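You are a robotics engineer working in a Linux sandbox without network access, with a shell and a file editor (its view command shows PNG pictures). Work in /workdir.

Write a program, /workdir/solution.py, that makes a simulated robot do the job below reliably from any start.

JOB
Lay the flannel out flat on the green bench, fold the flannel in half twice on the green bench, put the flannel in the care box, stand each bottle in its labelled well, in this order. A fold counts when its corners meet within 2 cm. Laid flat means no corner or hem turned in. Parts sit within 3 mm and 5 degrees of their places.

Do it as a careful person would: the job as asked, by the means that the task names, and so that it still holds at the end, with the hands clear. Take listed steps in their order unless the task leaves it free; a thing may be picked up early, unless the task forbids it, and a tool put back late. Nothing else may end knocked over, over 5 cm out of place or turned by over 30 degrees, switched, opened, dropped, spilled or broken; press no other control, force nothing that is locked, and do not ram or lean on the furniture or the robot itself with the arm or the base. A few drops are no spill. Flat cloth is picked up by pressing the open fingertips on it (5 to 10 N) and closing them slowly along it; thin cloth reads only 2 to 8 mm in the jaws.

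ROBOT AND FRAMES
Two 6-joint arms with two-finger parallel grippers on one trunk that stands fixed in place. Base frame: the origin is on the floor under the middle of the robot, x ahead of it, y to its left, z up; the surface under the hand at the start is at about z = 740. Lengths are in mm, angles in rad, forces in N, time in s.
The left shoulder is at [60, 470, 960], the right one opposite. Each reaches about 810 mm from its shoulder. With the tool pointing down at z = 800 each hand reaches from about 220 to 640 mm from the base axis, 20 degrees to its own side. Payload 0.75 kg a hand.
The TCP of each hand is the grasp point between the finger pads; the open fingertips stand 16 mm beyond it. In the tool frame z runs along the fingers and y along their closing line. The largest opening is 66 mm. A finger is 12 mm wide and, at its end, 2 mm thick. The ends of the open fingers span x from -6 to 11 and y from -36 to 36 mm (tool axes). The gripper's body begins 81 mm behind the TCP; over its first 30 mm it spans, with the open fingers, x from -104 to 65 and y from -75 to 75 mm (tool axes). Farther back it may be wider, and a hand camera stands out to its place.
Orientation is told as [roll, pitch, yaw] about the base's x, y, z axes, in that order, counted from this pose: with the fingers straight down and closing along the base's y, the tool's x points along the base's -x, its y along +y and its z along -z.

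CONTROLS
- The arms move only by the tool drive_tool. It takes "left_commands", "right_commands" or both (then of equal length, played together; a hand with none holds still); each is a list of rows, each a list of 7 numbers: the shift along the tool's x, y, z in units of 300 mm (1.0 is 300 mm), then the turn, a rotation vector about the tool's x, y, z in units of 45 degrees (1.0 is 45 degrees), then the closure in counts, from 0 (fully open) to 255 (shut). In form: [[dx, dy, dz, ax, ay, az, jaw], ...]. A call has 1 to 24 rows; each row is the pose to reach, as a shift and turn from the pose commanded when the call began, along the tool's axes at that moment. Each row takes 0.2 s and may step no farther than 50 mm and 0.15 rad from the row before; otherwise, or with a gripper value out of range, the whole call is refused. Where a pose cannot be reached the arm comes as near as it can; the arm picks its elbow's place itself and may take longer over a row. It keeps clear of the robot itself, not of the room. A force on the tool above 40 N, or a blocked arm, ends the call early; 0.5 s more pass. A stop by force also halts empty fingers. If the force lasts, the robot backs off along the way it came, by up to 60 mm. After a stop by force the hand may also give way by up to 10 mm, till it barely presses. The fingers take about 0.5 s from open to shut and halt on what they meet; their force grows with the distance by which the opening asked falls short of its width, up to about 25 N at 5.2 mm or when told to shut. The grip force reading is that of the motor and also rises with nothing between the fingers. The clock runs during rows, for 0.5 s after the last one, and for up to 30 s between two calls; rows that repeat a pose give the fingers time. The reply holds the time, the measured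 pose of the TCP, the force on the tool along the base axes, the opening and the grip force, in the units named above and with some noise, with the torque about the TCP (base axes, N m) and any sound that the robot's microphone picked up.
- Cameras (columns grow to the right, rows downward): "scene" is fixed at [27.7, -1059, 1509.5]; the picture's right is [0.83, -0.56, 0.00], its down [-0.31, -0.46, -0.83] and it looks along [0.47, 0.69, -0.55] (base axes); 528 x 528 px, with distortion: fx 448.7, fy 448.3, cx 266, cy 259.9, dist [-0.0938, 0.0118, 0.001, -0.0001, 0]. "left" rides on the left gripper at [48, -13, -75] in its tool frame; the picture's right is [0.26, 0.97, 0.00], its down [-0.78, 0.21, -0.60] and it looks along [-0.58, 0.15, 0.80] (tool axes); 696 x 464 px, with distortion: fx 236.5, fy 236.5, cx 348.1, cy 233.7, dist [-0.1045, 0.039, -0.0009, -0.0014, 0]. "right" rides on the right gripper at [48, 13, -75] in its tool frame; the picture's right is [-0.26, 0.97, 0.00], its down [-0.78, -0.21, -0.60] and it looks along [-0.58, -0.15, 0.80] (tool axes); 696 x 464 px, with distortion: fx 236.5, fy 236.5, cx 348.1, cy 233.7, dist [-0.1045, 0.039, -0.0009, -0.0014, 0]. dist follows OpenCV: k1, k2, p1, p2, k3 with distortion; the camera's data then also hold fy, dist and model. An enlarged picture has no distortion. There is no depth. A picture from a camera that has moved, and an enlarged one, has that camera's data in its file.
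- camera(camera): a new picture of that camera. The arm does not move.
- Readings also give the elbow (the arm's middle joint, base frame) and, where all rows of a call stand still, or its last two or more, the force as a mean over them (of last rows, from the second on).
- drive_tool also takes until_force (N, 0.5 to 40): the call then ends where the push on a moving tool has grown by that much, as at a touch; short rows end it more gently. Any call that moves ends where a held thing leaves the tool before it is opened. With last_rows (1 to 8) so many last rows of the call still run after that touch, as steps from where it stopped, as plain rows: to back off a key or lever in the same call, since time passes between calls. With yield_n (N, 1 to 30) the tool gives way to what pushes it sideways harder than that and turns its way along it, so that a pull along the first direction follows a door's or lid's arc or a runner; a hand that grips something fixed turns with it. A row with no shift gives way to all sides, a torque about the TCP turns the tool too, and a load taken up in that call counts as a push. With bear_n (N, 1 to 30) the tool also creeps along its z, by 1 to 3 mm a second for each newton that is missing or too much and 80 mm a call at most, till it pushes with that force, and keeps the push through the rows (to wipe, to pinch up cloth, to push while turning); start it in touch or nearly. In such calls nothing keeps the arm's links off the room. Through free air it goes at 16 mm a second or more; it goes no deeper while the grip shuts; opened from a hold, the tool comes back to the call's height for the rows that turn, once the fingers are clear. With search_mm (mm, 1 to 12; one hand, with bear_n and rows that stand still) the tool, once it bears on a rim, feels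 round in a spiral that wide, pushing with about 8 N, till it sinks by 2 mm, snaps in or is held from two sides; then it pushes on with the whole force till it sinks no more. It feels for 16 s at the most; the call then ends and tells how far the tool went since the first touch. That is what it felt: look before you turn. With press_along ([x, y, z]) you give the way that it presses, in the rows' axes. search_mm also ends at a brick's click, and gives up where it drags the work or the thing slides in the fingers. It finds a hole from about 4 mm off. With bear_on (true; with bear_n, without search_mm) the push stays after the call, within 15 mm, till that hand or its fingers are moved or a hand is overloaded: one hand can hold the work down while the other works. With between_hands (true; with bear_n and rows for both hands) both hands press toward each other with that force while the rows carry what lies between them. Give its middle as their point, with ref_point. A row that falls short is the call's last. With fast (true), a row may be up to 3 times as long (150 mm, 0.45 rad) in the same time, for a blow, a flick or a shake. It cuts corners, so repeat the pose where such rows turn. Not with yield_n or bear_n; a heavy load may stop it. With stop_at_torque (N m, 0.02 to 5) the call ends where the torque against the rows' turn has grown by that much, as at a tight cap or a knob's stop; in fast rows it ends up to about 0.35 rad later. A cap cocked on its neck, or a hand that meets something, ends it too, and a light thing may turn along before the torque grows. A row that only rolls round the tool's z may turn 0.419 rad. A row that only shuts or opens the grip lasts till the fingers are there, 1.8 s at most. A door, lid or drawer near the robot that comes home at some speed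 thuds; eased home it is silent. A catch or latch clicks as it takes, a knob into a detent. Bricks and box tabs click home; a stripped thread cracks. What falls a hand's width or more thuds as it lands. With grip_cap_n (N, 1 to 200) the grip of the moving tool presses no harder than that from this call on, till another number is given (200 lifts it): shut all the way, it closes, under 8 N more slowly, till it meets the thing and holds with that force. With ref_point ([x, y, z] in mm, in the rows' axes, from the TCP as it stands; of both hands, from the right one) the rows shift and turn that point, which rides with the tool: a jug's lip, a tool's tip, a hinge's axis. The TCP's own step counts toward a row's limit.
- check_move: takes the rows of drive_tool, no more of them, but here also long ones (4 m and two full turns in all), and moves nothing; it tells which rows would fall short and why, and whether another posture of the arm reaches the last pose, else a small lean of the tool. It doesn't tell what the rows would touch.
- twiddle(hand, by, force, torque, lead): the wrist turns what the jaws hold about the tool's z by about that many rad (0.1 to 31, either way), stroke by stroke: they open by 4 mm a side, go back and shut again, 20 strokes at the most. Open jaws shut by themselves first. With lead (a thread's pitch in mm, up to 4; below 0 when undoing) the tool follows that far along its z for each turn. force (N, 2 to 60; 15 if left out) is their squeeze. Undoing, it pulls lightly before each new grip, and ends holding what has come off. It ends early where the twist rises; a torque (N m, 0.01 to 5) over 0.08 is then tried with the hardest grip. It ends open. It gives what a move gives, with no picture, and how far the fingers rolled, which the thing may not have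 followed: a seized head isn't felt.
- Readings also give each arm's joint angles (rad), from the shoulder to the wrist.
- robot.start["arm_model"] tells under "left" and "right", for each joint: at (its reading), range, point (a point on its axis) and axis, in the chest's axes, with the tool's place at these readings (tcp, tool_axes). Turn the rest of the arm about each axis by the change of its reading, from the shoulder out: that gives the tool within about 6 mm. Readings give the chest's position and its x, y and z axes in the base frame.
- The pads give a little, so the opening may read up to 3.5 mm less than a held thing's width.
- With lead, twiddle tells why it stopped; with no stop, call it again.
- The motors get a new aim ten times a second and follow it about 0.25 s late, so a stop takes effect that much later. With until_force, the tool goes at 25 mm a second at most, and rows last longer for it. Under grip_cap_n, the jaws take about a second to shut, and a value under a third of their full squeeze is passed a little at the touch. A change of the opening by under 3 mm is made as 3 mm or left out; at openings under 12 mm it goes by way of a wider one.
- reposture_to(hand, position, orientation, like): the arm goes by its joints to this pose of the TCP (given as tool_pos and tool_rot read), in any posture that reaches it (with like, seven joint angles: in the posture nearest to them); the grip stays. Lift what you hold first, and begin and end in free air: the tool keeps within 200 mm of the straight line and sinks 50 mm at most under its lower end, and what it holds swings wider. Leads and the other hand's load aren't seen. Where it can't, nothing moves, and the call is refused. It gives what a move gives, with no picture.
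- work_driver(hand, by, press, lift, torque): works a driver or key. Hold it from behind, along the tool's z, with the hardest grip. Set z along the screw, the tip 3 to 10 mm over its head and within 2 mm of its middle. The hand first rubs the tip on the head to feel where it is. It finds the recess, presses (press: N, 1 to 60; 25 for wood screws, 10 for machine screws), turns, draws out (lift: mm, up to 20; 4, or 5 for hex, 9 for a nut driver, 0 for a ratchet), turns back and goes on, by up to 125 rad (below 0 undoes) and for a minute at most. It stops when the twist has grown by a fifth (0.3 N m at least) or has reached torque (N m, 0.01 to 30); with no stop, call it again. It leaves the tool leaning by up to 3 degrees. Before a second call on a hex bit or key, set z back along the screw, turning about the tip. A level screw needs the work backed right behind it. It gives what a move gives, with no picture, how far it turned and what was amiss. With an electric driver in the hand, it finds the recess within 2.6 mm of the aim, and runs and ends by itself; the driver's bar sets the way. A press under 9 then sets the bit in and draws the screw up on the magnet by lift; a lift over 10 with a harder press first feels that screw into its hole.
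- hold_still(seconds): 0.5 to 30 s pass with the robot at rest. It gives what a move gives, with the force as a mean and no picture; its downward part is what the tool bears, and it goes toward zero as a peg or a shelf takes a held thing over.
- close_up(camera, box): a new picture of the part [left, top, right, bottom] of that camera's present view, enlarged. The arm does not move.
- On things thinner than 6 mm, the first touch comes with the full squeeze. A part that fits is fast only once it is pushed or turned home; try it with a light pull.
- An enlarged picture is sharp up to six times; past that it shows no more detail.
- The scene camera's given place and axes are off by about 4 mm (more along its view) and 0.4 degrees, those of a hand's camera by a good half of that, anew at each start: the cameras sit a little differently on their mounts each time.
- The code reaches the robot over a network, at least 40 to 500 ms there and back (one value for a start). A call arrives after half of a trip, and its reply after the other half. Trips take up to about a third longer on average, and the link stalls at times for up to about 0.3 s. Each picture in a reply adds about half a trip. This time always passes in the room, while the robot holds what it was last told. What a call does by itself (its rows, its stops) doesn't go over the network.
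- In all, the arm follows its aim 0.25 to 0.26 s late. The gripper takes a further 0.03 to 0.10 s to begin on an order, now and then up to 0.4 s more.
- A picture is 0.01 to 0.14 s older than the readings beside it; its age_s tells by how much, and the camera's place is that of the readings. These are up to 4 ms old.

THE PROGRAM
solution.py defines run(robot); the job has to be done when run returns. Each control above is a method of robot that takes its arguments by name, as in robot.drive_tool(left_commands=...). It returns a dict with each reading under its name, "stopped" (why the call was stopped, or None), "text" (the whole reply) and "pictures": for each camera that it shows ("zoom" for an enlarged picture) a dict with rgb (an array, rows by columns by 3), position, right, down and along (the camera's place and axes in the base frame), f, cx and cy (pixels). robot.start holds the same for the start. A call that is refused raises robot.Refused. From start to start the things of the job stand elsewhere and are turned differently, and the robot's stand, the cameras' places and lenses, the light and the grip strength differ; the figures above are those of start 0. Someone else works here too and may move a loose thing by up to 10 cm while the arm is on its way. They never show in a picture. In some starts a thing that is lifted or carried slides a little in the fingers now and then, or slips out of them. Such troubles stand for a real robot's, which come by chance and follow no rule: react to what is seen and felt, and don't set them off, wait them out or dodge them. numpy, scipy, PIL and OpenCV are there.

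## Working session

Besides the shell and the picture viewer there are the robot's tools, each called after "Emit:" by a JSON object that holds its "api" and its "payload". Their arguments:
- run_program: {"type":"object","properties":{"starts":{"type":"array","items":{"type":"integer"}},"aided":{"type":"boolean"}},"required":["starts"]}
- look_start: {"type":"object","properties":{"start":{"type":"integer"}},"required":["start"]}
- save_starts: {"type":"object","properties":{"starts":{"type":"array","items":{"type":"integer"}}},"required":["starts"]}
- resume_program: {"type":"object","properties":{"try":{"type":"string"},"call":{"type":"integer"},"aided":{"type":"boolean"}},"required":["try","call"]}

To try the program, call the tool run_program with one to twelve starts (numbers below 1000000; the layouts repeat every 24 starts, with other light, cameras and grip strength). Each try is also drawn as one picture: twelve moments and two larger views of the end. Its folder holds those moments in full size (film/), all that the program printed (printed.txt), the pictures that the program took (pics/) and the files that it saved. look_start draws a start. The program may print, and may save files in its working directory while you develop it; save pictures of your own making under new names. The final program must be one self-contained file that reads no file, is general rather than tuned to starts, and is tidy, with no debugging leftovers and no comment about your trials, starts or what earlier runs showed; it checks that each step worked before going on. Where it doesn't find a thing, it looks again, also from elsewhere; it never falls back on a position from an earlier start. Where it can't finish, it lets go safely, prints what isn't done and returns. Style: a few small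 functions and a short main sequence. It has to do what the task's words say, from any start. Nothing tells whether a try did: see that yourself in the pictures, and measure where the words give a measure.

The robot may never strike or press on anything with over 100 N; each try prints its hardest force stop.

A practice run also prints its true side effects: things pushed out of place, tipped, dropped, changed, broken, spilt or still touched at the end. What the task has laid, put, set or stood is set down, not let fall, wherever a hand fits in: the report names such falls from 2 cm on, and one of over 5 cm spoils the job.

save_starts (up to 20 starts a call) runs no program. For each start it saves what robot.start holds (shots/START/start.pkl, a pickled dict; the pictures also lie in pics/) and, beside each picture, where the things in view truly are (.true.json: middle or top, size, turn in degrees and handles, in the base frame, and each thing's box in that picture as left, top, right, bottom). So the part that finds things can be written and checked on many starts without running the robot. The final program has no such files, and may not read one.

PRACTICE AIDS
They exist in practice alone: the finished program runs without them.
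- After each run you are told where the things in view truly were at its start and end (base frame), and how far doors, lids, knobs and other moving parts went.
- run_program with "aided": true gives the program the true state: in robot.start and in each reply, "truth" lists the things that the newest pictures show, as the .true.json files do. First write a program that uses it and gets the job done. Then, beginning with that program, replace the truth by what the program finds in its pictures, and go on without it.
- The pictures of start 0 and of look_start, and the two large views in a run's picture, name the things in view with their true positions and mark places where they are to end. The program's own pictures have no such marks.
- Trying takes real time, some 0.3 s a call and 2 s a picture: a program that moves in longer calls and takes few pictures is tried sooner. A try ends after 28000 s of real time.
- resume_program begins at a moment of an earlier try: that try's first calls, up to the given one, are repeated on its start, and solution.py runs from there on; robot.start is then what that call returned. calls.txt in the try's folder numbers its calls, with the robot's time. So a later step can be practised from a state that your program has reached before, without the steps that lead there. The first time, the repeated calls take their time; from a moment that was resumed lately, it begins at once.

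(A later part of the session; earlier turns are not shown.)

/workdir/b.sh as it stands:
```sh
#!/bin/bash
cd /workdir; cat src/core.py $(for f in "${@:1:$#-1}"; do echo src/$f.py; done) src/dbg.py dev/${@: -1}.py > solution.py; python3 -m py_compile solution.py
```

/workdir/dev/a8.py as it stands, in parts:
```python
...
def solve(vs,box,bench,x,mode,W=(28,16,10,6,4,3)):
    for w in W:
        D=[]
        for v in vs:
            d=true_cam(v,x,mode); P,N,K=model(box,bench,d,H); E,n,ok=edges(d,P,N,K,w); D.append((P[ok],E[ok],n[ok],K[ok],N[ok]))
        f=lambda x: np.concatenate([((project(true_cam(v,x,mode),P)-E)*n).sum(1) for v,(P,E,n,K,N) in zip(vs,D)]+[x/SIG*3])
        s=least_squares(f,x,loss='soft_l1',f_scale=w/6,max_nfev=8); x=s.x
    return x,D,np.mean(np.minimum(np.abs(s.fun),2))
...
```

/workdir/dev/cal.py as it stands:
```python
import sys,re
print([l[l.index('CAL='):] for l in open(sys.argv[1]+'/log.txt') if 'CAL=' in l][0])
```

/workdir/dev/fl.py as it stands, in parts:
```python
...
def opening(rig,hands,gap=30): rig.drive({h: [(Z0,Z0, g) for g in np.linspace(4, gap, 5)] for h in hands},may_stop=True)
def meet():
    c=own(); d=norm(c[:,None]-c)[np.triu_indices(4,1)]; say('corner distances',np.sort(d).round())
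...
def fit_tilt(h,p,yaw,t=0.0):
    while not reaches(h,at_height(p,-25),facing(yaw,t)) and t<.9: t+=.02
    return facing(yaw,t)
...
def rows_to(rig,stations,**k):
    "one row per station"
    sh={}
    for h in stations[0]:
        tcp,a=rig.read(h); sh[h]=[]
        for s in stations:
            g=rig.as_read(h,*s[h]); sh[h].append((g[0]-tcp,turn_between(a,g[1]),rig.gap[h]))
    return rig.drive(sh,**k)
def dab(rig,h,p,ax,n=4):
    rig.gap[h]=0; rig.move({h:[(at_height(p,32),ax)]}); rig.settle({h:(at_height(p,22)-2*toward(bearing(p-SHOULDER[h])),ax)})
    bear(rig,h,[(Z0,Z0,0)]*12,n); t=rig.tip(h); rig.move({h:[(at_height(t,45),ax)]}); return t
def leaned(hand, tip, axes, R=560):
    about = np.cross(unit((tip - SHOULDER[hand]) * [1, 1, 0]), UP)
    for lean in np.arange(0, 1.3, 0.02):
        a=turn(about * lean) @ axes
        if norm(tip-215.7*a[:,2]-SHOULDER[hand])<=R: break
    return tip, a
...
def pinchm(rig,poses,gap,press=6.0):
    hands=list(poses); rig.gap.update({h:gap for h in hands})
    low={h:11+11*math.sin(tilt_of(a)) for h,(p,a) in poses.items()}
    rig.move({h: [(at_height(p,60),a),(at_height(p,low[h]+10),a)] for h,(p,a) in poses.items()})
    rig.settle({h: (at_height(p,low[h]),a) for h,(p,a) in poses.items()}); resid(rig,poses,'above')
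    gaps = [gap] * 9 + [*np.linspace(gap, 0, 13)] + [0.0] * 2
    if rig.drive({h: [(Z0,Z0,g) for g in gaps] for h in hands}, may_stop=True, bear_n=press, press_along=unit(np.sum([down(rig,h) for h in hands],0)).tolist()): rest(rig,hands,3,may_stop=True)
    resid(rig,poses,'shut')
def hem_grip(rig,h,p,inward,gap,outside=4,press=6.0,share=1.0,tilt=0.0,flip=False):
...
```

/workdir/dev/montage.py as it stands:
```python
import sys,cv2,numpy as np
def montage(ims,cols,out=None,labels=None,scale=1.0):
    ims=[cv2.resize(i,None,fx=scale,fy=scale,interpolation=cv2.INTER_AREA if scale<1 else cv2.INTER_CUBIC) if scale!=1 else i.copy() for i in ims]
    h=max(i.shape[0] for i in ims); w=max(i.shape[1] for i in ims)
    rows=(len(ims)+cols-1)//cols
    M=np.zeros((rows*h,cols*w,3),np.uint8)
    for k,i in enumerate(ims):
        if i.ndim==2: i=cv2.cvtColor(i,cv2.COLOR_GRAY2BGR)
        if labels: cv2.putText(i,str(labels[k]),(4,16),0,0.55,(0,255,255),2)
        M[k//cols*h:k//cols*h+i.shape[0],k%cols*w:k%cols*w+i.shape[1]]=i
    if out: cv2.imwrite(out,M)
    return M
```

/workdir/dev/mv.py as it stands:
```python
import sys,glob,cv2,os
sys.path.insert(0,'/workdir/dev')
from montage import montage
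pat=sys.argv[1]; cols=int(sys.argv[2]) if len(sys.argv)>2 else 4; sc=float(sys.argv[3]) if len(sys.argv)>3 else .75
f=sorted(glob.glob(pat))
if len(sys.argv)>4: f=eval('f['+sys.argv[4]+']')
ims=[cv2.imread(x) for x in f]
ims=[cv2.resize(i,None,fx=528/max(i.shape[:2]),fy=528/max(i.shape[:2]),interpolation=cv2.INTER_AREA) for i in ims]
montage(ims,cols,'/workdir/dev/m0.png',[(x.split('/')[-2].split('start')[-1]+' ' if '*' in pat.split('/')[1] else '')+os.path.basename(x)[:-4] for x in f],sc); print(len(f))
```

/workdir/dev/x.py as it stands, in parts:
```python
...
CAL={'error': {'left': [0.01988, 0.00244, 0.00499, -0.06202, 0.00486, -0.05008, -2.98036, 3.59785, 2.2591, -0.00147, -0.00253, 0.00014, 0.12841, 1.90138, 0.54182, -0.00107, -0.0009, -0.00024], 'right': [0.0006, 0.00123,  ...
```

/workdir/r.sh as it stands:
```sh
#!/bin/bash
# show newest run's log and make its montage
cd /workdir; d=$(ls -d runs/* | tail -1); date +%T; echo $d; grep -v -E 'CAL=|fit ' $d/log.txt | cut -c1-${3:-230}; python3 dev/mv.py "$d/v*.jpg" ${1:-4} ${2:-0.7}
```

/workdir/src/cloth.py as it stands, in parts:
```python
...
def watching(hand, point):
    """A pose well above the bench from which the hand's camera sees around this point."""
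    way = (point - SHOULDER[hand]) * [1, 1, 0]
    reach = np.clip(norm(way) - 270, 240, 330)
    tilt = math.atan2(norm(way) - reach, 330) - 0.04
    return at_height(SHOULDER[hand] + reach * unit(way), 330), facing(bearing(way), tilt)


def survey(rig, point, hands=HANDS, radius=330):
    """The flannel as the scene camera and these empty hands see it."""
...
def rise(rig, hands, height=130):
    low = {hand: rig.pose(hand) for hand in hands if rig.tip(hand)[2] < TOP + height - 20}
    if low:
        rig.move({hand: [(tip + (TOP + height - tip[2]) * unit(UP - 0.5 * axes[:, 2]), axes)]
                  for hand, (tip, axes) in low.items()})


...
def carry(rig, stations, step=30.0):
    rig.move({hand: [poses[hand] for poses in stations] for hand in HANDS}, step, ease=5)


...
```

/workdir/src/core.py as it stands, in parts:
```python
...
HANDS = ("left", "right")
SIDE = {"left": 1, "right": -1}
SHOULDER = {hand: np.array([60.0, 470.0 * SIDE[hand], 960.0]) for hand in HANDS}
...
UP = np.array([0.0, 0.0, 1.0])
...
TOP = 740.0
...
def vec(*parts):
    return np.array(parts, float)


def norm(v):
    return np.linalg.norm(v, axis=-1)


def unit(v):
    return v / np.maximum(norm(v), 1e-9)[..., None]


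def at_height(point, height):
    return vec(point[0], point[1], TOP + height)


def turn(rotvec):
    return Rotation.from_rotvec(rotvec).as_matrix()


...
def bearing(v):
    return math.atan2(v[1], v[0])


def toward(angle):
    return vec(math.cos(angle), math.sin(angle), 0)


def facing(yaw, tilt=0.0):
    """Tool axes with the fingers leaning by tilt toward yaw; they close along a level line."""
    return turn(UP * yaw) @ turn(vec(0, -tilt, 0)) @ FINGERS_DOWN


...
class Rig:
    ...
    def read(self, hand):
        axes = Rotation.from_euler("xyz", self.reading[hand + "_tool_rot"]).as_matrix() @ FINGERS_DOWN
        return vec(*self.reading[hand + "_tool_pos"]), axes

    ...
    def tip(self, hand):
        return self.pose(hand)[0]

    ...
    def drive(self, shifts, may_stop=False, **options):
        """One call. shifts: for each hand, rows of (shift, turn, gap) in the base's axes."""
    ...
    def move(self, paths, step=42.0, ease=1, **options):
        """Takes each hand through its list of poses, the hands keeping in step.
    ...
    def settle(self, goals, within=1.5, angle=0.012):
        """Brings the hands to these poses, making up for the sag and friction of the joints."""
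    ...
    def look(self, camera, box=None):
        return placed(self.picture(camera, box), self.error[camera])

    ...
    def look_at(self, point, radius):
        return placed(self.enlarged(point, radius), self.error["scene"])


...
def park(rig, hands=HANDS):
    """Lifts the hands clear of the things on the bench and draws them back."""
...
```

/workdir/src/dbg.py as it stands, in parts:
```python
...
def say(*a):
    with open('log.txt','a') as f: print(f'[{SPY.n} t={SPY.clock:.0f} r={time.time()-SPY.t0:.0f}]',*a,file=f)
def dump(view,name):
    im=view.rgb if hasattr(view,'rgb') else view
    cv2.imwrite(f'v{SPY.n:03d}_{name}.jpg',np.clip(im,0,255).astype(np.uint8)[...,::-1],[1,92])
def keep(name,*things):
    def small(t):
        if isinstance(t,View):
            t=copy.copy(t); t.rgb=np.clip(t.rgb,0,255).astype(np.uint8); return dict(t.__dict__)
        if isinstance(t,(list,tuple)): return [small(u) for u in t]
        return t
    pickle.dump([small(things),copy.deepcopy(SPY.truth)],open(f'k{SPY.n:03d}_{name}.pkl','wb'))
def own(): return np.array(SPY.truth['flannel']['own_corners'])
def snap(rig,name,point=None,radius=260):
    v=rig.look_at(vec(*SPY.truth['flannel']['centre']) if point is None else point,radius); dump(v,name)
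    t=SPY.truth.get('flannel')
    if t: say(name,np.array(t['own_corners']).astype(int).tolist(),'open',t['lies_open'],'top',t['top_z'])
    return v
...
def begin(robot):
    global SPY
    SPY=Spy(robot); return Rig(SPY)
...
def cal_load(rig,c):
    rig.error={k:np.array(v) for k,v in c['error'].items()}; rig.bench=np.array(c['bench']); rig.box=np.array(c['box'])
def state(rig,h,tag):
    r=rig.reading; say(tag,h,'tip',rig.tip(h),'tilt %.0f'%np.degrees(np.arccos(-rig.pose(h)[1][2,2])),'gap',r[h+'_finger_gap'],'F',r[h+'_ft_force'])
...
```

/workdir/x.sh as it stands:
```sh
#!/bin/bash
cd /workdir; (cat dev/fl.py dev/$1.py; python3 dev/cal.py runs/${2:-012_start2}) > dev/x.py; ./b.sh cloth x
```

View /workdir/dev/m0.png

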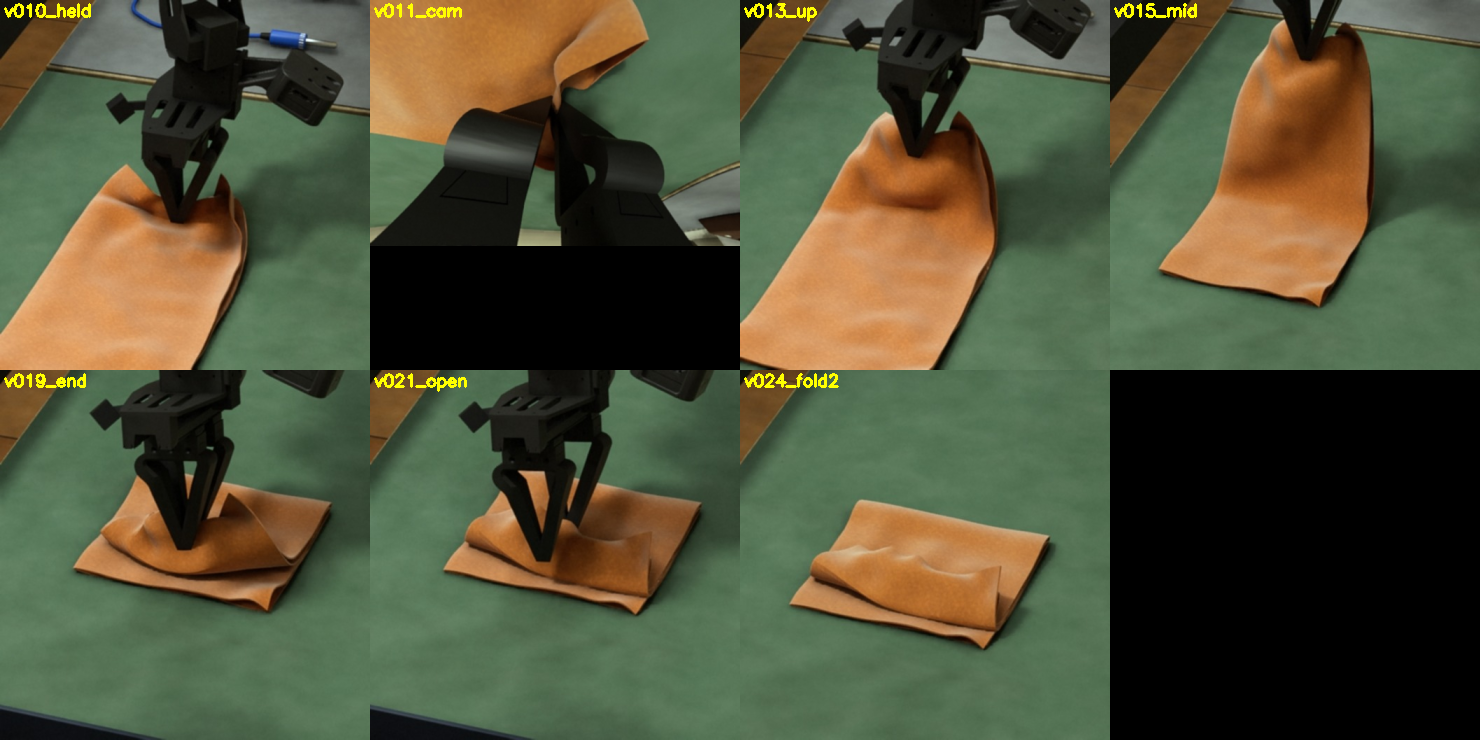

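```bash
cd /workdir; cat > dev/e17.py <<'E'
def run(robot):
    rig=begin(robot); cal_load(rig,CAL); h='left'
    start=vec(390,176,0); goal=vec(381,-32,0); ax=facing(math.radians(-2)); way=unit(goal-start)
    def at(f,z): return leaned(h,at_height(start+(goal-start)*f,z),ax)
    rig.move({h:[at(.85,95),at(1,50)]},22,ease=5); rig.settle({h:at(1,28)},2,.1); snap(rig,'end',at_height(goal+30*Y,20),130); meet()
    dump(rig.look('right'),'cam')
    rig.drive({h:[(way*g/2,Z0,g) for g in np.linspace(4,60,8)]},may_stop=True); snap(rig,'open',at_height(goal+30*Y,20),130)
    def rear(p,z):
        t,a=leaned(h,at_height(p+30*way,z+12),ax); y=a[:,1]*np.sign(a[:,1]@way); return at_height(p,z)+30*y,a
    for d,z in ((25,18),(50,16),(85,16)):
        rig.move({h:[rear(goal+d*way,z)]},10); snap(rig,f'sweep{d}',at_height(goal+30*Y,20),130); state(rig,h,'sweep')
    rise(rig,[h]); park(rig); snap(rig,'fold2',None,130); meet()
E
./x.sh e17
```

```text
(no output)
```

Emit:
{"api": "resume_program", "payload": {"try": "025_start2", "call": 284, "aided": true}}

```text
start 2: the program ran to its end; ended at 491 s after 20 calls; force stops 0; side effects: none; picture: runs/026_start2/film.png
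truly, at the start (base frame, mm): flannel middle [394.0, 102.0, 763.0], its own corners [[455.0, 103.0, 741.0], [478.0, 40.0, 763.0], [357.0, 38.0, 741.0], [364.0, 232.0, 741.0]], 24% lying open; green bench top [498.0, -130.0, 740.0], turned -90.0 degrees; care box top [368.0, -394.0, 744.0], turned -90.0 degrees; polish bottle middle [616.0, -368.0, 791.0], turned 53.0 degrees; oil bottle middle [696.0, -484.0, 785.0], turned -8.0 degrees; care box middle [368.0, -420.0, 756.0], turned -90.0 degrees
truly, at the end (base frame, mm): flannel middle [386.0, -27.0, 745.0], its own corners [[445.0, -21.0, 748.0], [442.0, -111.0, 749.0], [447.0, -110.0, 741.0], [449.0, -106.0, 741.0]], 26% lying open; green bench top [498.0, -130.0, 740.0], turned -90.0 degrees; care box top [368.0, -394.0, 744.0], turned -90.0 degrees; polish bottle middle [616.0, -368.0, 791.0], turned 53.0 degrees; oil bottle middle [696.0, -484.0, 785.0], turned -8.0 degrees; blue plug middle [416.0, 540.0, 747.0], turned -90.0 degrees; care box middle [368.0, -420.0, 756.0], turned -90.0 degrees; blue lead middle [299.0, 600.0, 743.0]; blue plug middle [416.0, 660.0, 747.0], turned -90.0 degrees; white plug middle [410.0, 709.0, 746.0], turned -90.0 degrees
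```

```bash
cd /workdir; ./r.sh 4 0.7
```

```text
12:55:28
runs/026_start2
[8 t=475 r=32] end [[411, -7, 767], [407, -14, 804], [448, -98, 741], [450, -96, 741]] open 0.26 top 804.0
[8 t=475 r=32] corner distances [  3.  38. 101. 102. 112. 113.]
[11 t=478 r=42] open [[444, -15, 748], [435, -97, 752], [448, -100, 741], [449, -96, 741]] open 0.26 top 779.0
[13 t=480 r=47] sweep25 [[423, -5, 769], [432, -98, 761], [449, -102, 741], [450, -100, 741]] open 0.27 top 776.0
[13 t=480 r=47] sweep left tip [378.9 -81.2 755.7] tilt 22 gap 60.3 F [10.3, -16.8, -3.8]
[15 t=482 r=53] sweep50 [[445, -22, 749], [439, -110, 748], [447, -110, 741], [448, -106, 741]] open 0.26 top 774.0
[15 t=482 r=53] sweep left tip [ 372.2 -107.6  765.3] tilt 28 gap 60.3 F [-0.3, 0.3, -3.4]
[17 t=484 r=60] sweep85 [[445, -21, 748], [442, -111, 749], [447, -110, 741], [449, -106, 741]] open 0.26 top 775.0
[17 t=484 r=60] sweep left tip [ 379.  -146.   786.5] tilt 41 gap 60.3 F [3.8, -6.8, 0.8]
[20 t=490 r=66] fold2 [[445, -21, 748], [442, -111, 749], [447, -110, 741], [449, -106, 741]] open 0.26 top 775.0
[20 t=490 r=66] corner distances [ 4.  9. 12. 85. 89. 90.]
7
```

View /workdir/dev/m0.png

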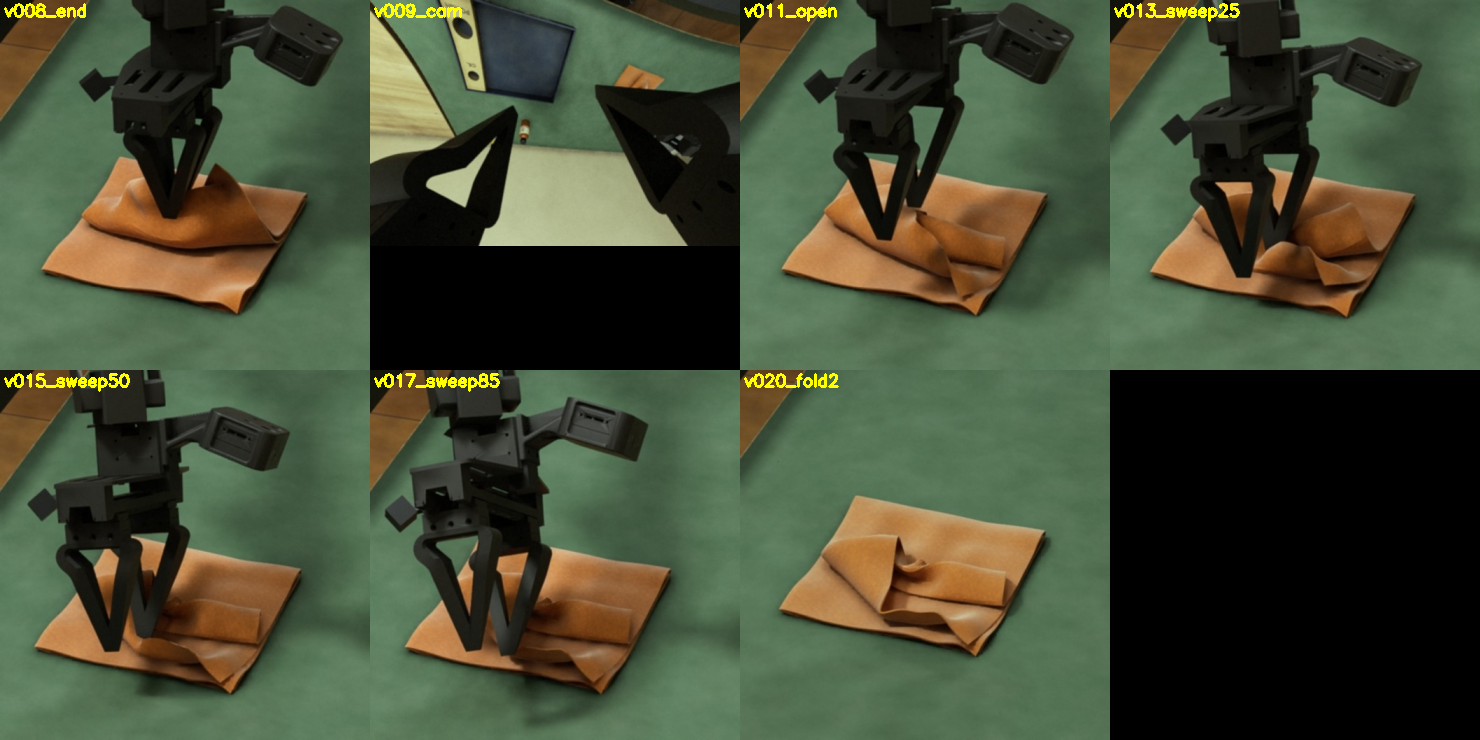

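```bash
cd /workdir; cat >> dev/fl.py <<'E'
def quad(sheet):
    "corners near-right, far-right, far-left, near-left"
    corners=np.c_[cv2.boxPoints(cv2.minAreaRect(sheet.outline[:,:2].astype(np.float32))),[TOP]*4].astype(float)
    mid=corners.mean(0); corners=np.array(sorted(corners,key=lambda c:bearing(c-mid)))
    for window in (25,12,8):
        lines=[]
        for a,b in zip(corners,np.roll(corners,-1,0)):
            way=unit(b-a); s=(sheet.outline-a)@way/norm(b-a); off=(sheet.outline-a)@np.cross(UP,way)
            pts=sheet.outline[(s>.08)&(s<.92)&(np.abs(off)<window),:2]
            if len(pts)<10: pts=np.array([a,b])[:,:2]
            lines.append(cv2.fitLine(pts.astype(np.float32),cv2.DIST_HUBER,0,.01,.01).ravel())
        corners=np.array([at_height(p[2:]+p[:2]*np.linalg.solve(np.c_[p[:2],-q[:2]],q[2:]-p[2:])[0],0) for p,q in zip(lines[-1:]+lines,lines)])
    return corners
def fold1(rig,c,y0,gap=44,inset=14,taut=3):
    mids={'left':(c[2]+c[3])/2,'right':(c[0]+c[1])/2}
    across=unit((mids['left']-mids['right'])*[1,1,0])
    places={h:mids[h]-SIDE[h]*across*inset for h in HANDS}
    axes={h:facing(bearing(-SIDE[h]*across),0.35) for h in HANDS}
    rig.move({h:[(at_height(places[h],130)+SIDE[h]*50*Y,axes[h])] for h in HANDS})
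    pinchm(rig,{h:(places[h],axes[h]) for h in HANDS},gap); snap(rig,'held1',None,200)
    half=(norm(places['left']-places['right'])+taut)/2; mid=(rig.tip('left')+rig.tip('right'))/2
    def at(x,z,lean=0,y=y0,way=Y): return {h:leaned(h,at_height(vec(x,y,0)+SIDE[h]*half*way,z),turn(-Y*lean)@facing(bearing(-SIDE[h]*way),.35)) for h in HANDS}
    L=159-gap/2; lean=.3
    carry(rig,[at(mid[0],40,0,mid[1],across),at(mid[0],L+50,0,mid[1],across),at(540,L+45,lean)],22); rig.settle(at(540,L+20,lean),2,.1); snap(rig,'hang1',vec(540,y0,820),200)
    rows_to(rig,[at(470,L+6,lean),at(385,L-45,lean),at(370,L-60,lean),at(370,L-60,lean)],fast=True)
    carry(rig,[at(322,14,0)],18)
    opening(rig,HANDS); rise(rig,HANDS)
E
cat > dev/e18.py <<'E'
def run(robot):
    rig=begin(robot); cal_load(rig,CAL)
    snap(rig,'s0'); p=vec(619,170,741); out=unit(vec(1,1,0)); ax=fit_tilt('left',p,-math.pi/4)
    rig.move({'left':[(at_height(p,100),ax)]})
    for d in (26,16): dab(rig,'left',p-d*out,ax)
    c=quad(survey(rig,vec(470,20,740))); say('quad',c[:,:2].round().tolist(),own()[:,:2].round().tolist())
    fold1(rig,c,150)
    c=quad(survey(rig,vec(390,150,740))); snap(rig,'fold1',None,200); meet(); say('quad',c[:,:2].round().tolist())
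E
./x.sh e18
```

```text
(no output)
```

Emit:
{"api": "resume_program", "payload": {"try": "012_start2", "call": 223, "aided": true}}

```text
start 2: the program ran to its end; ended at 439 s after 45 calls; force stops 0; side effects: none; picture: runs/027_start2/film.png
truly, at the start (base frame, mm): flannel middle [394.0, 102.0, 763.0], its own corners [[455.0, 103.0, 741.0], [478.0, 40.0, 763.0], [357.0, 38.0, 741.0], [364.0, 232.0, 741.0]], 24% lying open; green bench top [498.0, -130.0, 740.0], turned -90.0 degrees; care box top [368.0, -394.0, 744.0], turned -90.0 degrees; polish bottle middle [616.0, -368.0, 791.0], turned 53.0 degrees; oil bottle middle [696.0, -484.0, 785.0], turned -8.0 degrees; care box middle [368.0, -420.0, 756.0], turned -90.0 degrees
truly, at the end (base frame, mm): flannel middle [383.0, 152.0, 743.0], its own corners [[441.0, 316.0, 741.0], [446.0, 303.0, 754.0], [453.0, -5.0, 743.0], [455.0, 1.0, 741.0]], 50% lying open; green bench top [498.0, -130.0, 740.0], turned -90.0 degrees; care box top [368.0, -394.0, 744.0], turned -90.0 degrees; polish bottle middle [616.0, -368.0, 791.0], turned 53.0 degrees; oil bottle middle [696.0, -484.0, 785.0], turned -8.0 degrees; blue plug middle [416.0, 540.0, 747.0], turned -90.0 degrees
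```

```bash
cd /workdir; ./r.sh 4 0.7; tail -1 $(ls -d runs/* | tail -1)/calls.txt
```

```text
12:59:01
runs/027_start2
[2 t=365 r=2] s0 [[331, 179, 741], [615, 164, 760], [612, -137, 744], [326, -134, 743]] open 0.96 top 760.0
[24 t=395 r=39] quad [[318.0, -138.0], [614.0, -138.0], [614.0, 164.0], [325.0, 179.0]] [[331.0, 179.0], [619.0, 166.0], [612.0, -137.0], [326.0, -134.0]]
[31 t=406 r=48] above [('l', [-0.0, 1.2, 12.6], 0.2, [4.4, -2.6, -1.8], 43.8), ('r', [-1.1, -2.8, 10.3], 0.6, [0.8, 0.3, -4.1], 44.1)]
[32 t=418 r=80] shut [('l', [4.5, -2.9, 5.5], 1.2, [-4.4, 3.4, 9.3], 2.4), ('r', [6.9, 6.0, 6.6], 1.6, [-4.6, -1.8, 11.0], 2.4)]
[33 t=418 r=82] held1 [[371, 186, 741], [604, 170, 753], [605, -143, 742], [345, -126, 743]] open 0.86 top 761.0
[36 t=424 r=101] hang1 [[538, 318, 776], [567, 307, 771], [572, -2, 765], [546, 6, 758]] open 0.12 top 907.0
[45 t=436 r=132] fold1 [[441, 316, 741], [446, 303, 754], [453, -5, 743], [455, 1, 741]] open 0.5 top 759.0
[45 t=436 r=132] corner distances [  7.  19. 302. 308. 315. 321.]
[45 t=436 r=132] quad [[308.0, -9.0], [459.0, -2.0], [443.0, 314.0], [308.0, 309.0]]
4
268 438.2 s close_up
```

View /workdir/dev/m0.png

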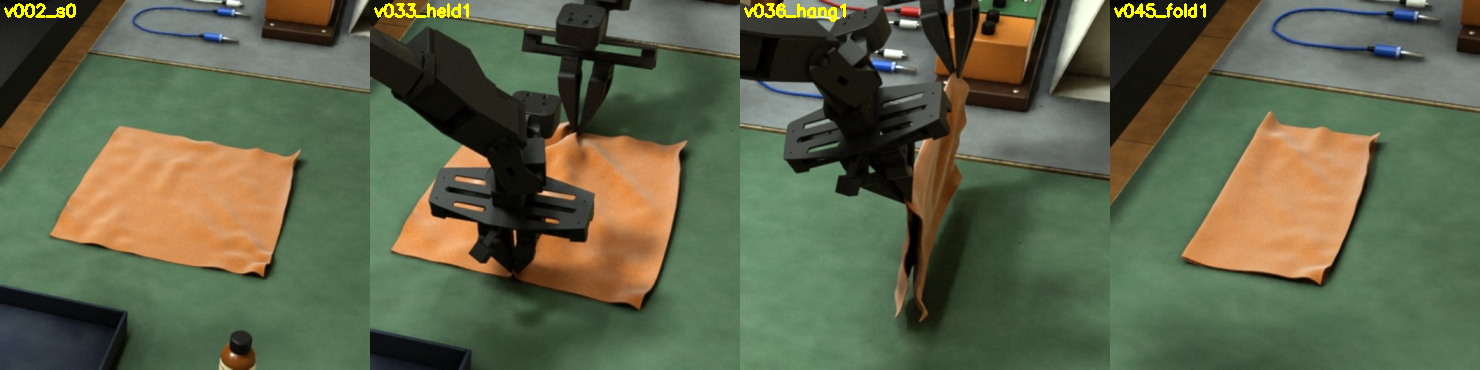

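```bash
cd /workdir; cat > dev/e19.py <<'E'
def run(robot):
    rig=begin(robot); cal_load(rig,CAL); h='left'
    c=quad(survey(rig,vec(390,150,740))); lo,hi=(c[0]+c[1])/2,(c[2]+c[3])/2; way=unit(hi-lo); say('ends',lo,hi)
    rig.move({'right':[watching('right',vec(390,50,740))]})
    ax=hem_grip(rig,h,lo,way,44,tilt=.15); snap(rig,'held',lo,110)
    start=rig.tip(h); pull=lo[1]+105; about=np.cross(way,UP)
    def at(d,z,lean): return leaned(h,at_height(start+way*(d-pull),z),turn(-about*lean)@ax)
    rig.move({h:[at(pull-10,22,0),at(0,25,0)]},22,ease=5); snap(rig,'pulled',None,200)
    rig.move({h:[at(40,80,0),at(120,130,.3)]},22,ease=5); snap(rig,'mid',None,170)
    v=[rig.look('right'),rig.look_at(hi-pull*way,200)]; dump(v[0],'cam'); keep('mid',v,rig.bench)
    D=norm(hi-lo)-40-25
    rig.move({h:[at(190,105,.6),at(D,55,.95)]},22,ease=5); rig.settle({h:at(D,34,.95)},2,.1); snap(rig,'end',None,130); meet(); state(rig,h,'end')
    v=[rig.look('right'),rig.look_at(hi-pull*way,200)]; dump(v[0],'cam'); keep('end',v,rig.bench)
    opening(rig,[h],30); snap(rig,'open',None,130); meet()
    rig.move({h:[at(D+60,45,.95),at(D+100,110,.5)]},15); park(rig); snap(rig,'fold2',None,130); meet()
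E
./x.sh e19
```

```text
(no output)
```

Emit:
{"api": "resume_program", "payload": {"try": "027_start2", "call": 268, "aided": true}}

```text
start 2: the program ran to its end; ended at 485 s after 34 calls; force stops 0; side effects: none; picture: runs/028_start2/film.png
truly, at the start (base frame, mm): flannel middle [394.0, 102.0, 763.0], its own corners [[455.0, 103.0, 741.0], [478.0, 40.0, 763.0], [357.0, 38.0, 741.0], [364.0, 232.0, 741.0]], 24% lying open; green bench top [498.0, -130.0, 740.0], turned -90.0 degrees; care box top [368.0, -394.0, 744.0], turned -90.0 degrees; polish bottle middle [616.0, -368.0, 791.0], turned 53.0 degrees; oil bottle middle [696.0, -484.0, 785.0], turned -8.0 degrees; care box middle [368.0, -420.0, 756.0], turned -90.0 degrees
truly, at the end (base frame, mm): flannel middle [378.0, 120.0, 750.0], its own corners [[422.0, 218.0, 741.0], [431.0, 206.0, 755.0], [424.0, 185.0, 762.0], [439.0, 54.0, 743.0]], 28% lying open; green bench top [498.0, -130.0, 740.0], turned -90.0 degrees; care box top [368.0, -394.0, 744.0], turned -90.0 degrees; polish bottle middle [616.0, -368.0, 791.0], turned 53.0 degrees; oil bottle middle [696.0, -484.0, 785.0], turned -8.0 degrees; blue plug middle [416.0, 540.0, 747.0], turned -90.0 degrees; care box middle [368.0, -420.0, 756.0], turned -90.0 degrees; blue lead middle [299.0, 600.0, 743.0]; blue plug middle [416.0, 660.0, 747.0], turned -90.0 degrees; white plug middle [410.0, 709.0, 746.0], turned -90.0 degrees
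```

```bash
cd /workdir; ./r.sh 4 0.7; tail -1 $(ls -d runs/* | tail -1)/calls.txt
```

```text
13:04:11
runs/028_start2
[5 t=440 r=6] ends [384.5  -5.4 740. ] [375.5 311.3 740. ]
[12 t=451 r=14] above [('l', [-1.9, 2.3, 10.9], 0.7, [-7.5, 10.8, 0.5], 44.1)]
[13 t=457 r=29] shut [('l', [-0.5, 9.0, 3.4], 1.9, [7.4, -13.8, 8.7], 3.3)]
[14 t=457 r=31] held [[437, 299, 741], [443, 286, 756], [430, -8, 747], [445, -13, 741]] open 0.45 top 782.0
[16 t=460 r=45] pulled [[422, 218, 741], [429, 206, 756], [431, -91, 760], [450, -93, 741]] open 0.46 top 782.0
[18 t=464 r=64] mid [[422, 218, 741], [429, 206, 755], [433, 20, 865], [458, -7, 741]] open 0.35 top 882.0
[27 t=474 r=108] end [[422, 218, 741], [434, 206, 749], [431, 180, 754], [439, 54, 743]] open 0.28 top 801.0
[27 t=474 r=108] corner distances [ 19.  27.  41. 127. 152. 165.]
[27 t=474 r=108] end left tip [379.  173.4 772. ] tilt 55 gap 3.0 F [0.1, 1.3, -3.7]
[31 t=478 r=125] open [[422, 218, 741], [433, 206, 750], [427, 184, 758], [439, 54, 743]] open 0.28 top 796.0
[31 t=478 r=125] corner distances [ 19.  24.  38. 131. 152. 165.]
[34 t=484 r=133] fold2 [[422, 218, 741], [431, 206, 755], [424, 185, 762], [439, 54, 743]] open 0.28 top 780.0
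[34 t=484 r=133] corner distances [ 21.  23.  39. 133. 153. 165.]
8
302 484.3 s close_up
```

View /workdir/dev/m0.png

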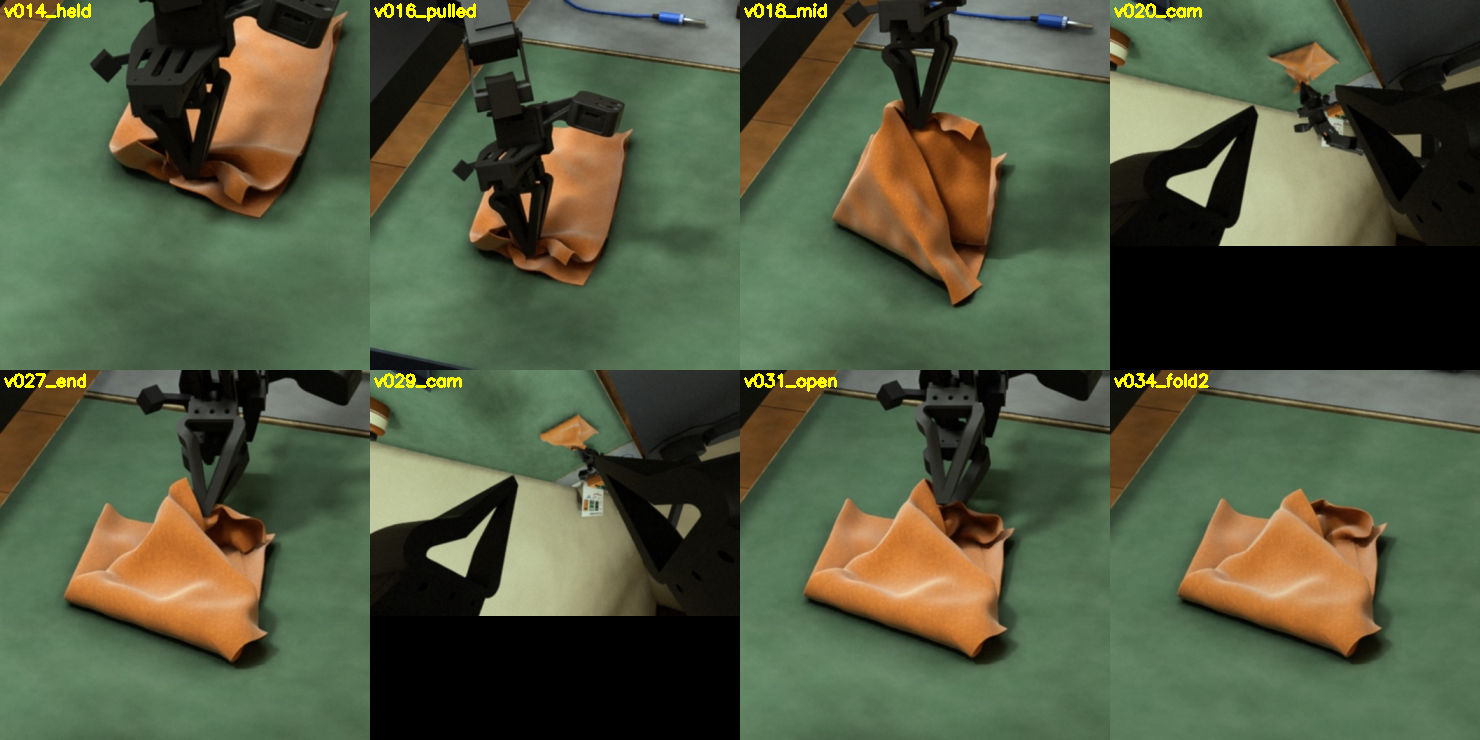

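```bash
cd /workdir; sed 's/ax=hem_grip(rig,h,lo,way,44,tilt=.15)/ax=hem_grip(rig,h,lo,way,62,outside=-7,tilt=.15,share=0.5)/; s/D=norm(hi-lo)-40-25/D=norm(hi-lo)-52-30/; /keep(/d' dev/e19.py > dev/e20.py; ./x.sh e20
```

```text
(no output)
```

Emit:
{"api": "resume_program", "payload": {"try": "027_start2", "call": 268, "aided": true}}

```text
start 2: the program ran to its end; ended at 478 s after 26 calls; force stops 0; side effects: none; picture: runs/029_start2/film.png
truly, at the start (base frame, mm): flannel middle [394.0, 102.0, 763.0], its own corners [[455.0, 103.0, 741.0], [478.0, 40.0, 763.0], [357.0, 38.0, 741.0], [364.0, 232.0, 741.0]], 24% lying open; green bench top [498.0, -130.0, 740.0], turned -90.0 degrees; care box top [368.0, -394.0, 744.0], turned -90.0 degrees; polish bottle middle [616.0, -368.0, 791.0], turned 53.0 degrees; oil bottle middle [696.0, -484.0, 785.0], turned -8.0 degrees; care box middle [368.0, -420.0, 756.0], turned -90.0 degrees
truly, at the end (base frame, mm): flannel middle [378.0, 145.0, 750.0], its own corners [[432.0, 222.0, 741.0], [444.0, 210.0, 748.0], [433.0, 177.0, 753.0], [435.0, 169.0, 748.0]], 23% lying open; green bench top [498.0, -130.0, 740.0], turned -90.0 degrees; care box top [368.0, -394.0, 744.0], turned -90.0 degrees; polish bottle middle [616.0, -368.0, 791.0], turned 53.0 degrees; oil bottle middle [696.0, -484.0, 785.0], turned -8.0 degrees; blue plug middle [416.0, 540.0, 747.0], turned -90.0 degrees; care box middle [368.0, -420.0, 756.0], turned -90.0 degrees; blue lead middle [299.0, 600.0, 743.0]; blue plug middle [416.0, 660.0, 747.0], turned -90.0 degrees; white plug middle [410.0, 709.0, 746.0], turned -90.0 degrees
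```

```bash
cd /workdir; grep -v fit $(ls -d runs/* | tail -1)/log.txt | cut -c1-200; python3 - <<'E'
s=open('dev/e19.py').read()
s=s.replace("ax=hem_grip(rig,h,lo,way,44,tilt=.15)","p=lo+12*way; ax=facing(bearing(-way),.15); rig.move({h:[(at_height(p,100),ax)]}); pinchm(rig,{h:(p,ax)},62)")
s=s.replace("D=norm(hi-lo)-40-25","D=norm(hi-lo)-24-8").replace("at(190,105,.6),at(D,55,.95)]","at(200,105,.7),at(D,60,1.1)]").replace("at(D,34,.95)","at(D,42,1.1)").replace("at(D+60,45,.95)","at(D+60,55,1.1)")
s='\n'.join(l for l in s.split('\n') if 'keep(' not in l)
open('dev/e21.py','w').write(s)
E
./x.sh e21
```

```text
[5 t=440 r=6] ends [384.6  -5.4 740. ] [375.5 311.3 740. ]
[8 t=447 r=11] above [('l', [0.2, 0.4, 12.8], 0.1, [0.8, -0.8, 3.3], 62.1)]
[9 t=453 r=30] shut [('l', [-0.4, 4.5, 3.8], 2.0, [6.8, -12.9, 9.8], 4.2)]
[10 t=453 r=32] held [[438, 296, 741], [445, 284, 754], [440, 4, 757], [446, 7, 741]] open 0.43 top 773.0
[12 t=456 r=46] pulled [[432, 223, 741], [439, 211, 756], [444, -70, 770], [455, -66, 742]] open 0.43 top 783.0
[14 t=460 r=63] mid [[432, 222, 741], [439, 210, 756], [442, 41, 873], [445, 37, 840]] open 0.29 top 888.0
[21 t=469 r=95] end [[433, 222, 741], [443, 210, 750], [441, 178, 763], [434, 169, 745]] open 0.23 top 804.0
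[21 t=469 r=95] corner distances [18. 21. 35. 42. 50. 53.]
[21 t=469 r=95] end left tip [380.4 171.9 773.5] tilt 55 gap 3.9 F [6.9, -2.5, -8.0]
[23 t=471 r=102] open [[432, 222, 741], [443, 211, 749], [434, 176, 749], [434, 169, 746]] open 0.23 top 794.0
[23 t=471 r=102] corner distances [ 8. 17. 36. 43. 47. 53.]
[26 t=477 r=112] fold2 [[432, 222, 741], [444, 210, 748], [433, 177, 753], [435, 169, 748]] open 0.23 top 786.0
[26 t=477 r=112] corner distances [10. 18. 35. 42. 47. 54.]
```

Emit:
{"api": "resume_program", "payload": {"try": "027_start2", "call": 268, "aided": true}}

```text
start 2: the program ran to its end; ended at 485 s after 29 calls; force stops 0; side effects: none; picture: runs/030_start2/film.png
truly, at the start (base frame, mm): flannel middle [394.0, 102.0, 763.0], its own corners [[455.0, 103.0, 741.0], [478.0, 40.0, 763.0], [357.0, 38.0, 741.0], [364.0, 232.0, 741.0]], 24% lying open; green bench top [498.0, -130.0, 740.0], turned -90.0 degrees; care box top [368.0, -394.0, 744.0], turned -90.0 degrees; polish bottle middle [616.0, -368.0, 791.0], turned 53.0 degrees; oil bottle middle [696.0, -484.0, 785.0], turned -8.0 degrees; care box middle [368.0, -420.0, 756.0], turned -90.0 degrees
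truly, at the end (base frame, mm): flannel middle [393.0, 126.0, 747.0], its own corners [[441.0, 227.0, 741.0], [452.0, 213.0, 751.0], [435.0, 233.0, 749.0], [504.0, 31.0, 741.0]], 34% lying open; green bench top [498.0, -130.0, 740.0], turned -90.0 degrees; care box top [368.0, -394.0, 744.0], turned -90.0 degrees; polish bottle middle [616.0, -368.0, 791.0], turned 53.0 degrees; oil bottle middle [696.0, -484.0, 785.0], turned -8.0 degrees; blue plug middle [416.0, 540.0, 747.0], turned -90.0 degrees; care box middle [368.0, -420.0, 756.0], turned -90.0 degrees; blue lead middle [299.0, 600.0, 743.0]; blue plug middle [416.0, 660.0, 747.0], turned -90.0 degrees; white plug middle [410.0, 709.0, 746.0], turned -90.0 degrees
```

```bash
cd /workdir; grep -v fit $(ls -d runs/* | tail -1)/log.txt | cut -c1-200; python3 dev/mv.py "runs/0[23][90]_start2/v*.jpg" 6 0.5
```

```text
[5 t=440 r=6] ends [384.6  -5.4 740. ] [375.5 311.4 740. ]
[13 t=452 r=15] above [('l', [-1.1, 0.6, 7.9], 0.3, [8.6, -12.1, -5.7], 62.1)]
[14 t=460 r=31] shut [('l', [1.5, -5.9, 4.0], 1.3, [-2.8, 4.6, 9.6], 9.9)]
[15 t=460 r=32] held [[443, 304, 741], [448, 292, 755], [421, -20, 741], [427, -10, 741]] open 0.44 top 759.0
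[17 t=463 r=41] pulled [[441, 227, 741], [448, 213, 756], [435, -102, 742], [446, -86, 741]] open 0.47 top 766.0
[19 t=467 r=53] mid [[441, 227, 741], [449, 213, 755], [401, -12, 826], [451, -85, 741]] open 0.41 top 871.0
[24 t=474 r=70] end [[441, 227, 741], [450, 213, 754], [418, 148, 782], [504, 31, 741]] open 0.33 top 794.0
[24 t=474 r=70] corner distances [ 21.  78.  92. 151. 190. 206.]
[24 t=474 r=70] end left tip [381.1 185.8 780.6] tilt 72 gap 9.9 F [-4.3, 1.9, -1.1]
[26 t=477 r=76] open [[441, 227, 741], [451, 213, 751], [438, 171, 774], [504, 31, 741]] open 0.33 top 788.0
[26 t=477 r=76] corner distances [ 20.  50.  65. 158. 190. 206.]
[29 t=484 r=86] fold2 [[441, 227, 741], [452, 213, 751], [435, 233, 749], [504, 31, 741]] open 0.34 top 772.0
[29 t=484 r=86] corner distances [ 12.  20.  26. 190. 206. 214.]
19
```

View /workdir/dev/m0.png

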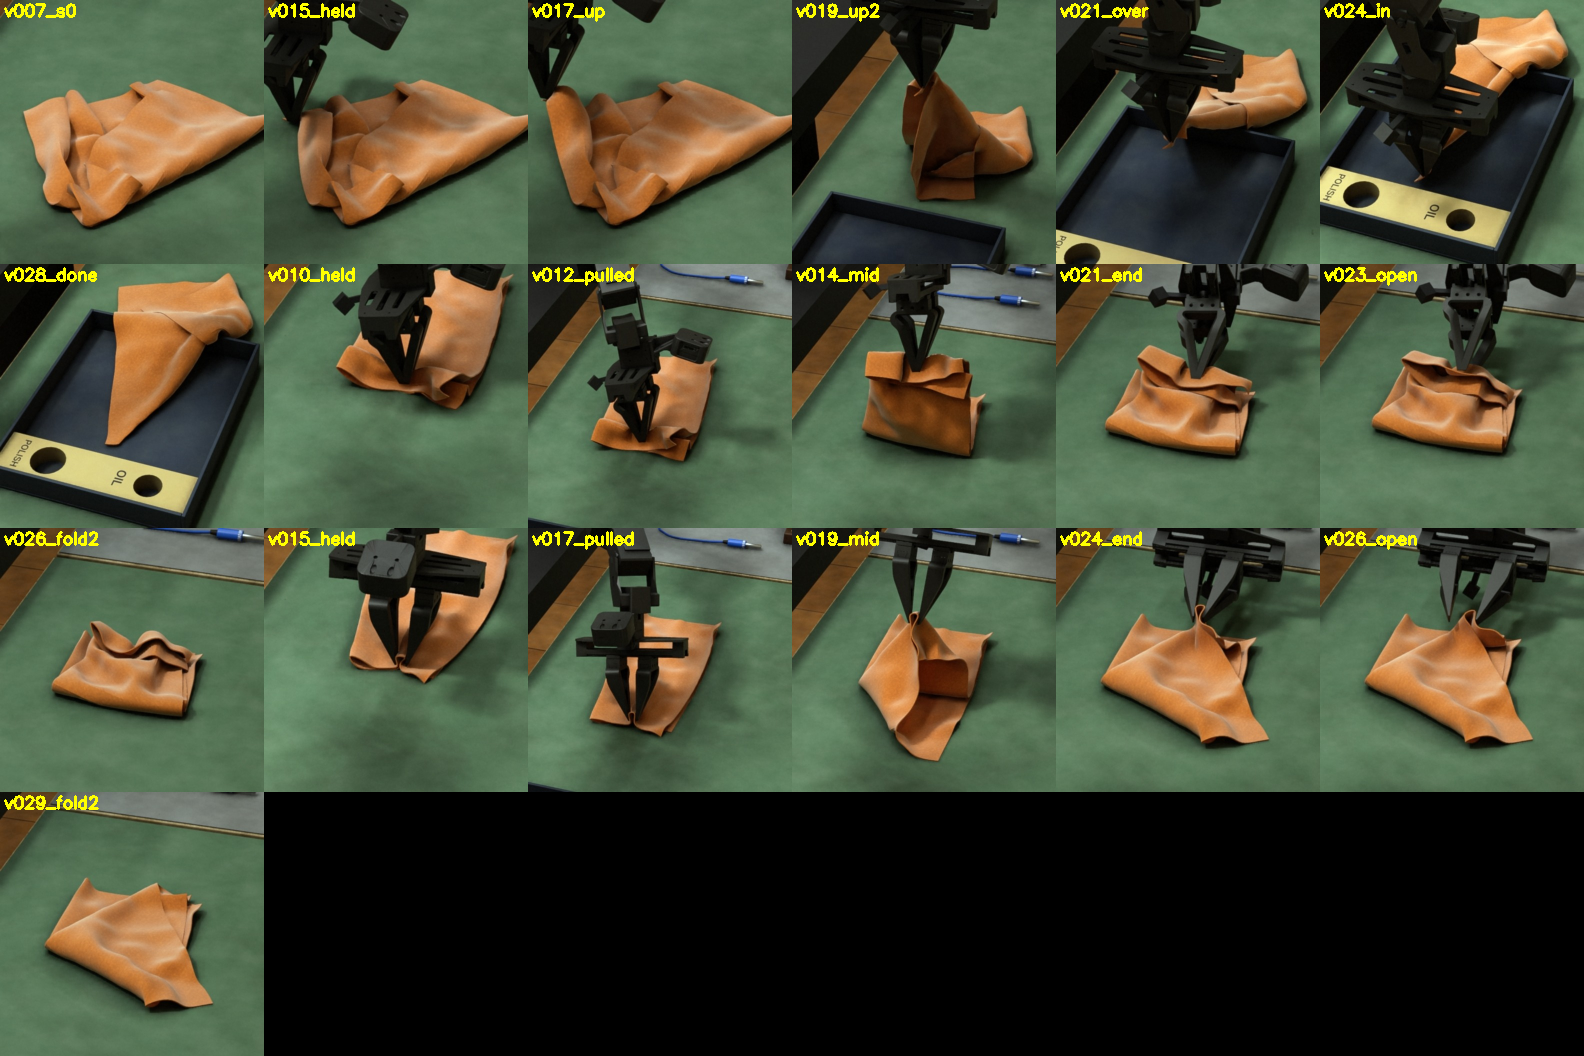

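```bash
cd /workdir; cat >> dev/fl.py <<'E'
def sideways(way,lean,hand):
    "closing in the upright plane through way; fingers lean toward way"
    yaw=bearing(way)+math.pi/2
    if toward(yaw)[0]<0: yaw+=math.pi
    return turn(np.cross(way,UP)*lean)@facing(yaw)
E
cat > dev/e22.py <<'E'
def run(robot):
    rig=begin(robot); cal_load(rig,CAL)
    c=quad(survey(rig,vec(390,60,740))); lo,hi=(c[0]+c[1])/2,(c[2]+c[3])/2; way=unit(lo-hi); ahead=np.cross(UP,way); say('ends',lo,hi,c[3])
    p=c[3]+42*way+14*ahead; ax=fit_tilt('right',p,bearing(p-SHOULDER['right']))
    L=sideways(way,.95,'left')
    rig.move({'right':[(at_height(p,110),ax)],'left':[(at_height(hi-130*way,110),L)]})
    pinchm(rig,{'right':(p,ax)},44); snap(rig,'held',hi,130); t=rig.tip('right')
    rig.move({'left':[(at_height(hi-90*way,50),L)]})
    for z in (50,80,110):
        rig.move({'right':[leaned('right',at_height(t+ahead*z*.15,z),ax)]},15); snap(rig,f'up{z}',at_height(hi,30),130); dump(rig.look('left'),f'cam{z}')
E
./x.sh e22
```

```text
(no output)
```

Emit:
{"api": "resume_program", "payload": {"try": "019_start2", "call": 269, "aided": true}}

```text
start 2: the program ran to its end; ended at 468 s after 20 calls; force stops 0; side effects: ck flannel is still touched; picture: runs/031_start2/film.png
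truly, at the start (base frame, mm): flannel middle [394.0, 102.0, 763.0], its own corners [[455.0, 103.0, 741.0], [478.0, 40.0, 763.0], [357.0, 38.0, 741.0], [364.0, 232.0, 741.0]], 24% lying open; green bench top [498.0, -130.0, 740.0], turned -90.0 degrees; care box top [368.0, -394.0, 744.0], turned -90.0 degrees; polish bottle middle [616.0, -368.0, 791.0], turned 53.0 degrees; oil bottle middle [696.0, -484.0, 785.0], turned -8.0 degrees; care box middle [368.0, -420.0, 756.0], turned -90.0 degrees
truly, at the end (base frame, mm): flannel middle [370.0, 85.0, 770.0], its own corners [[393.0, 247.0, 741.0], [382.0, 241.0, 758.0], [431.0, -63.0, 742.0], [431.0, -62.0, 741.0]], 38% lying open; green bench top [498.0, -130.0, 740.0], turned -90.0 degrees; care box top [368.0, -394.0, 744.0], turned -90.0 degrees; polish bottle middle [616.0, -368.0, 791.0], turned 53.0 degrees; oil bottle middle [696.0, -484.0, 785.0], turned -8.0 degrees; blue plug middle [416.0, 540.0, 747.0], turned -90.0 degrees; blue lead middle [299.0, 600.0, 743.0]; blue plug middle [416.0, 660.0, 747.0], turned -90.0 degrees
```

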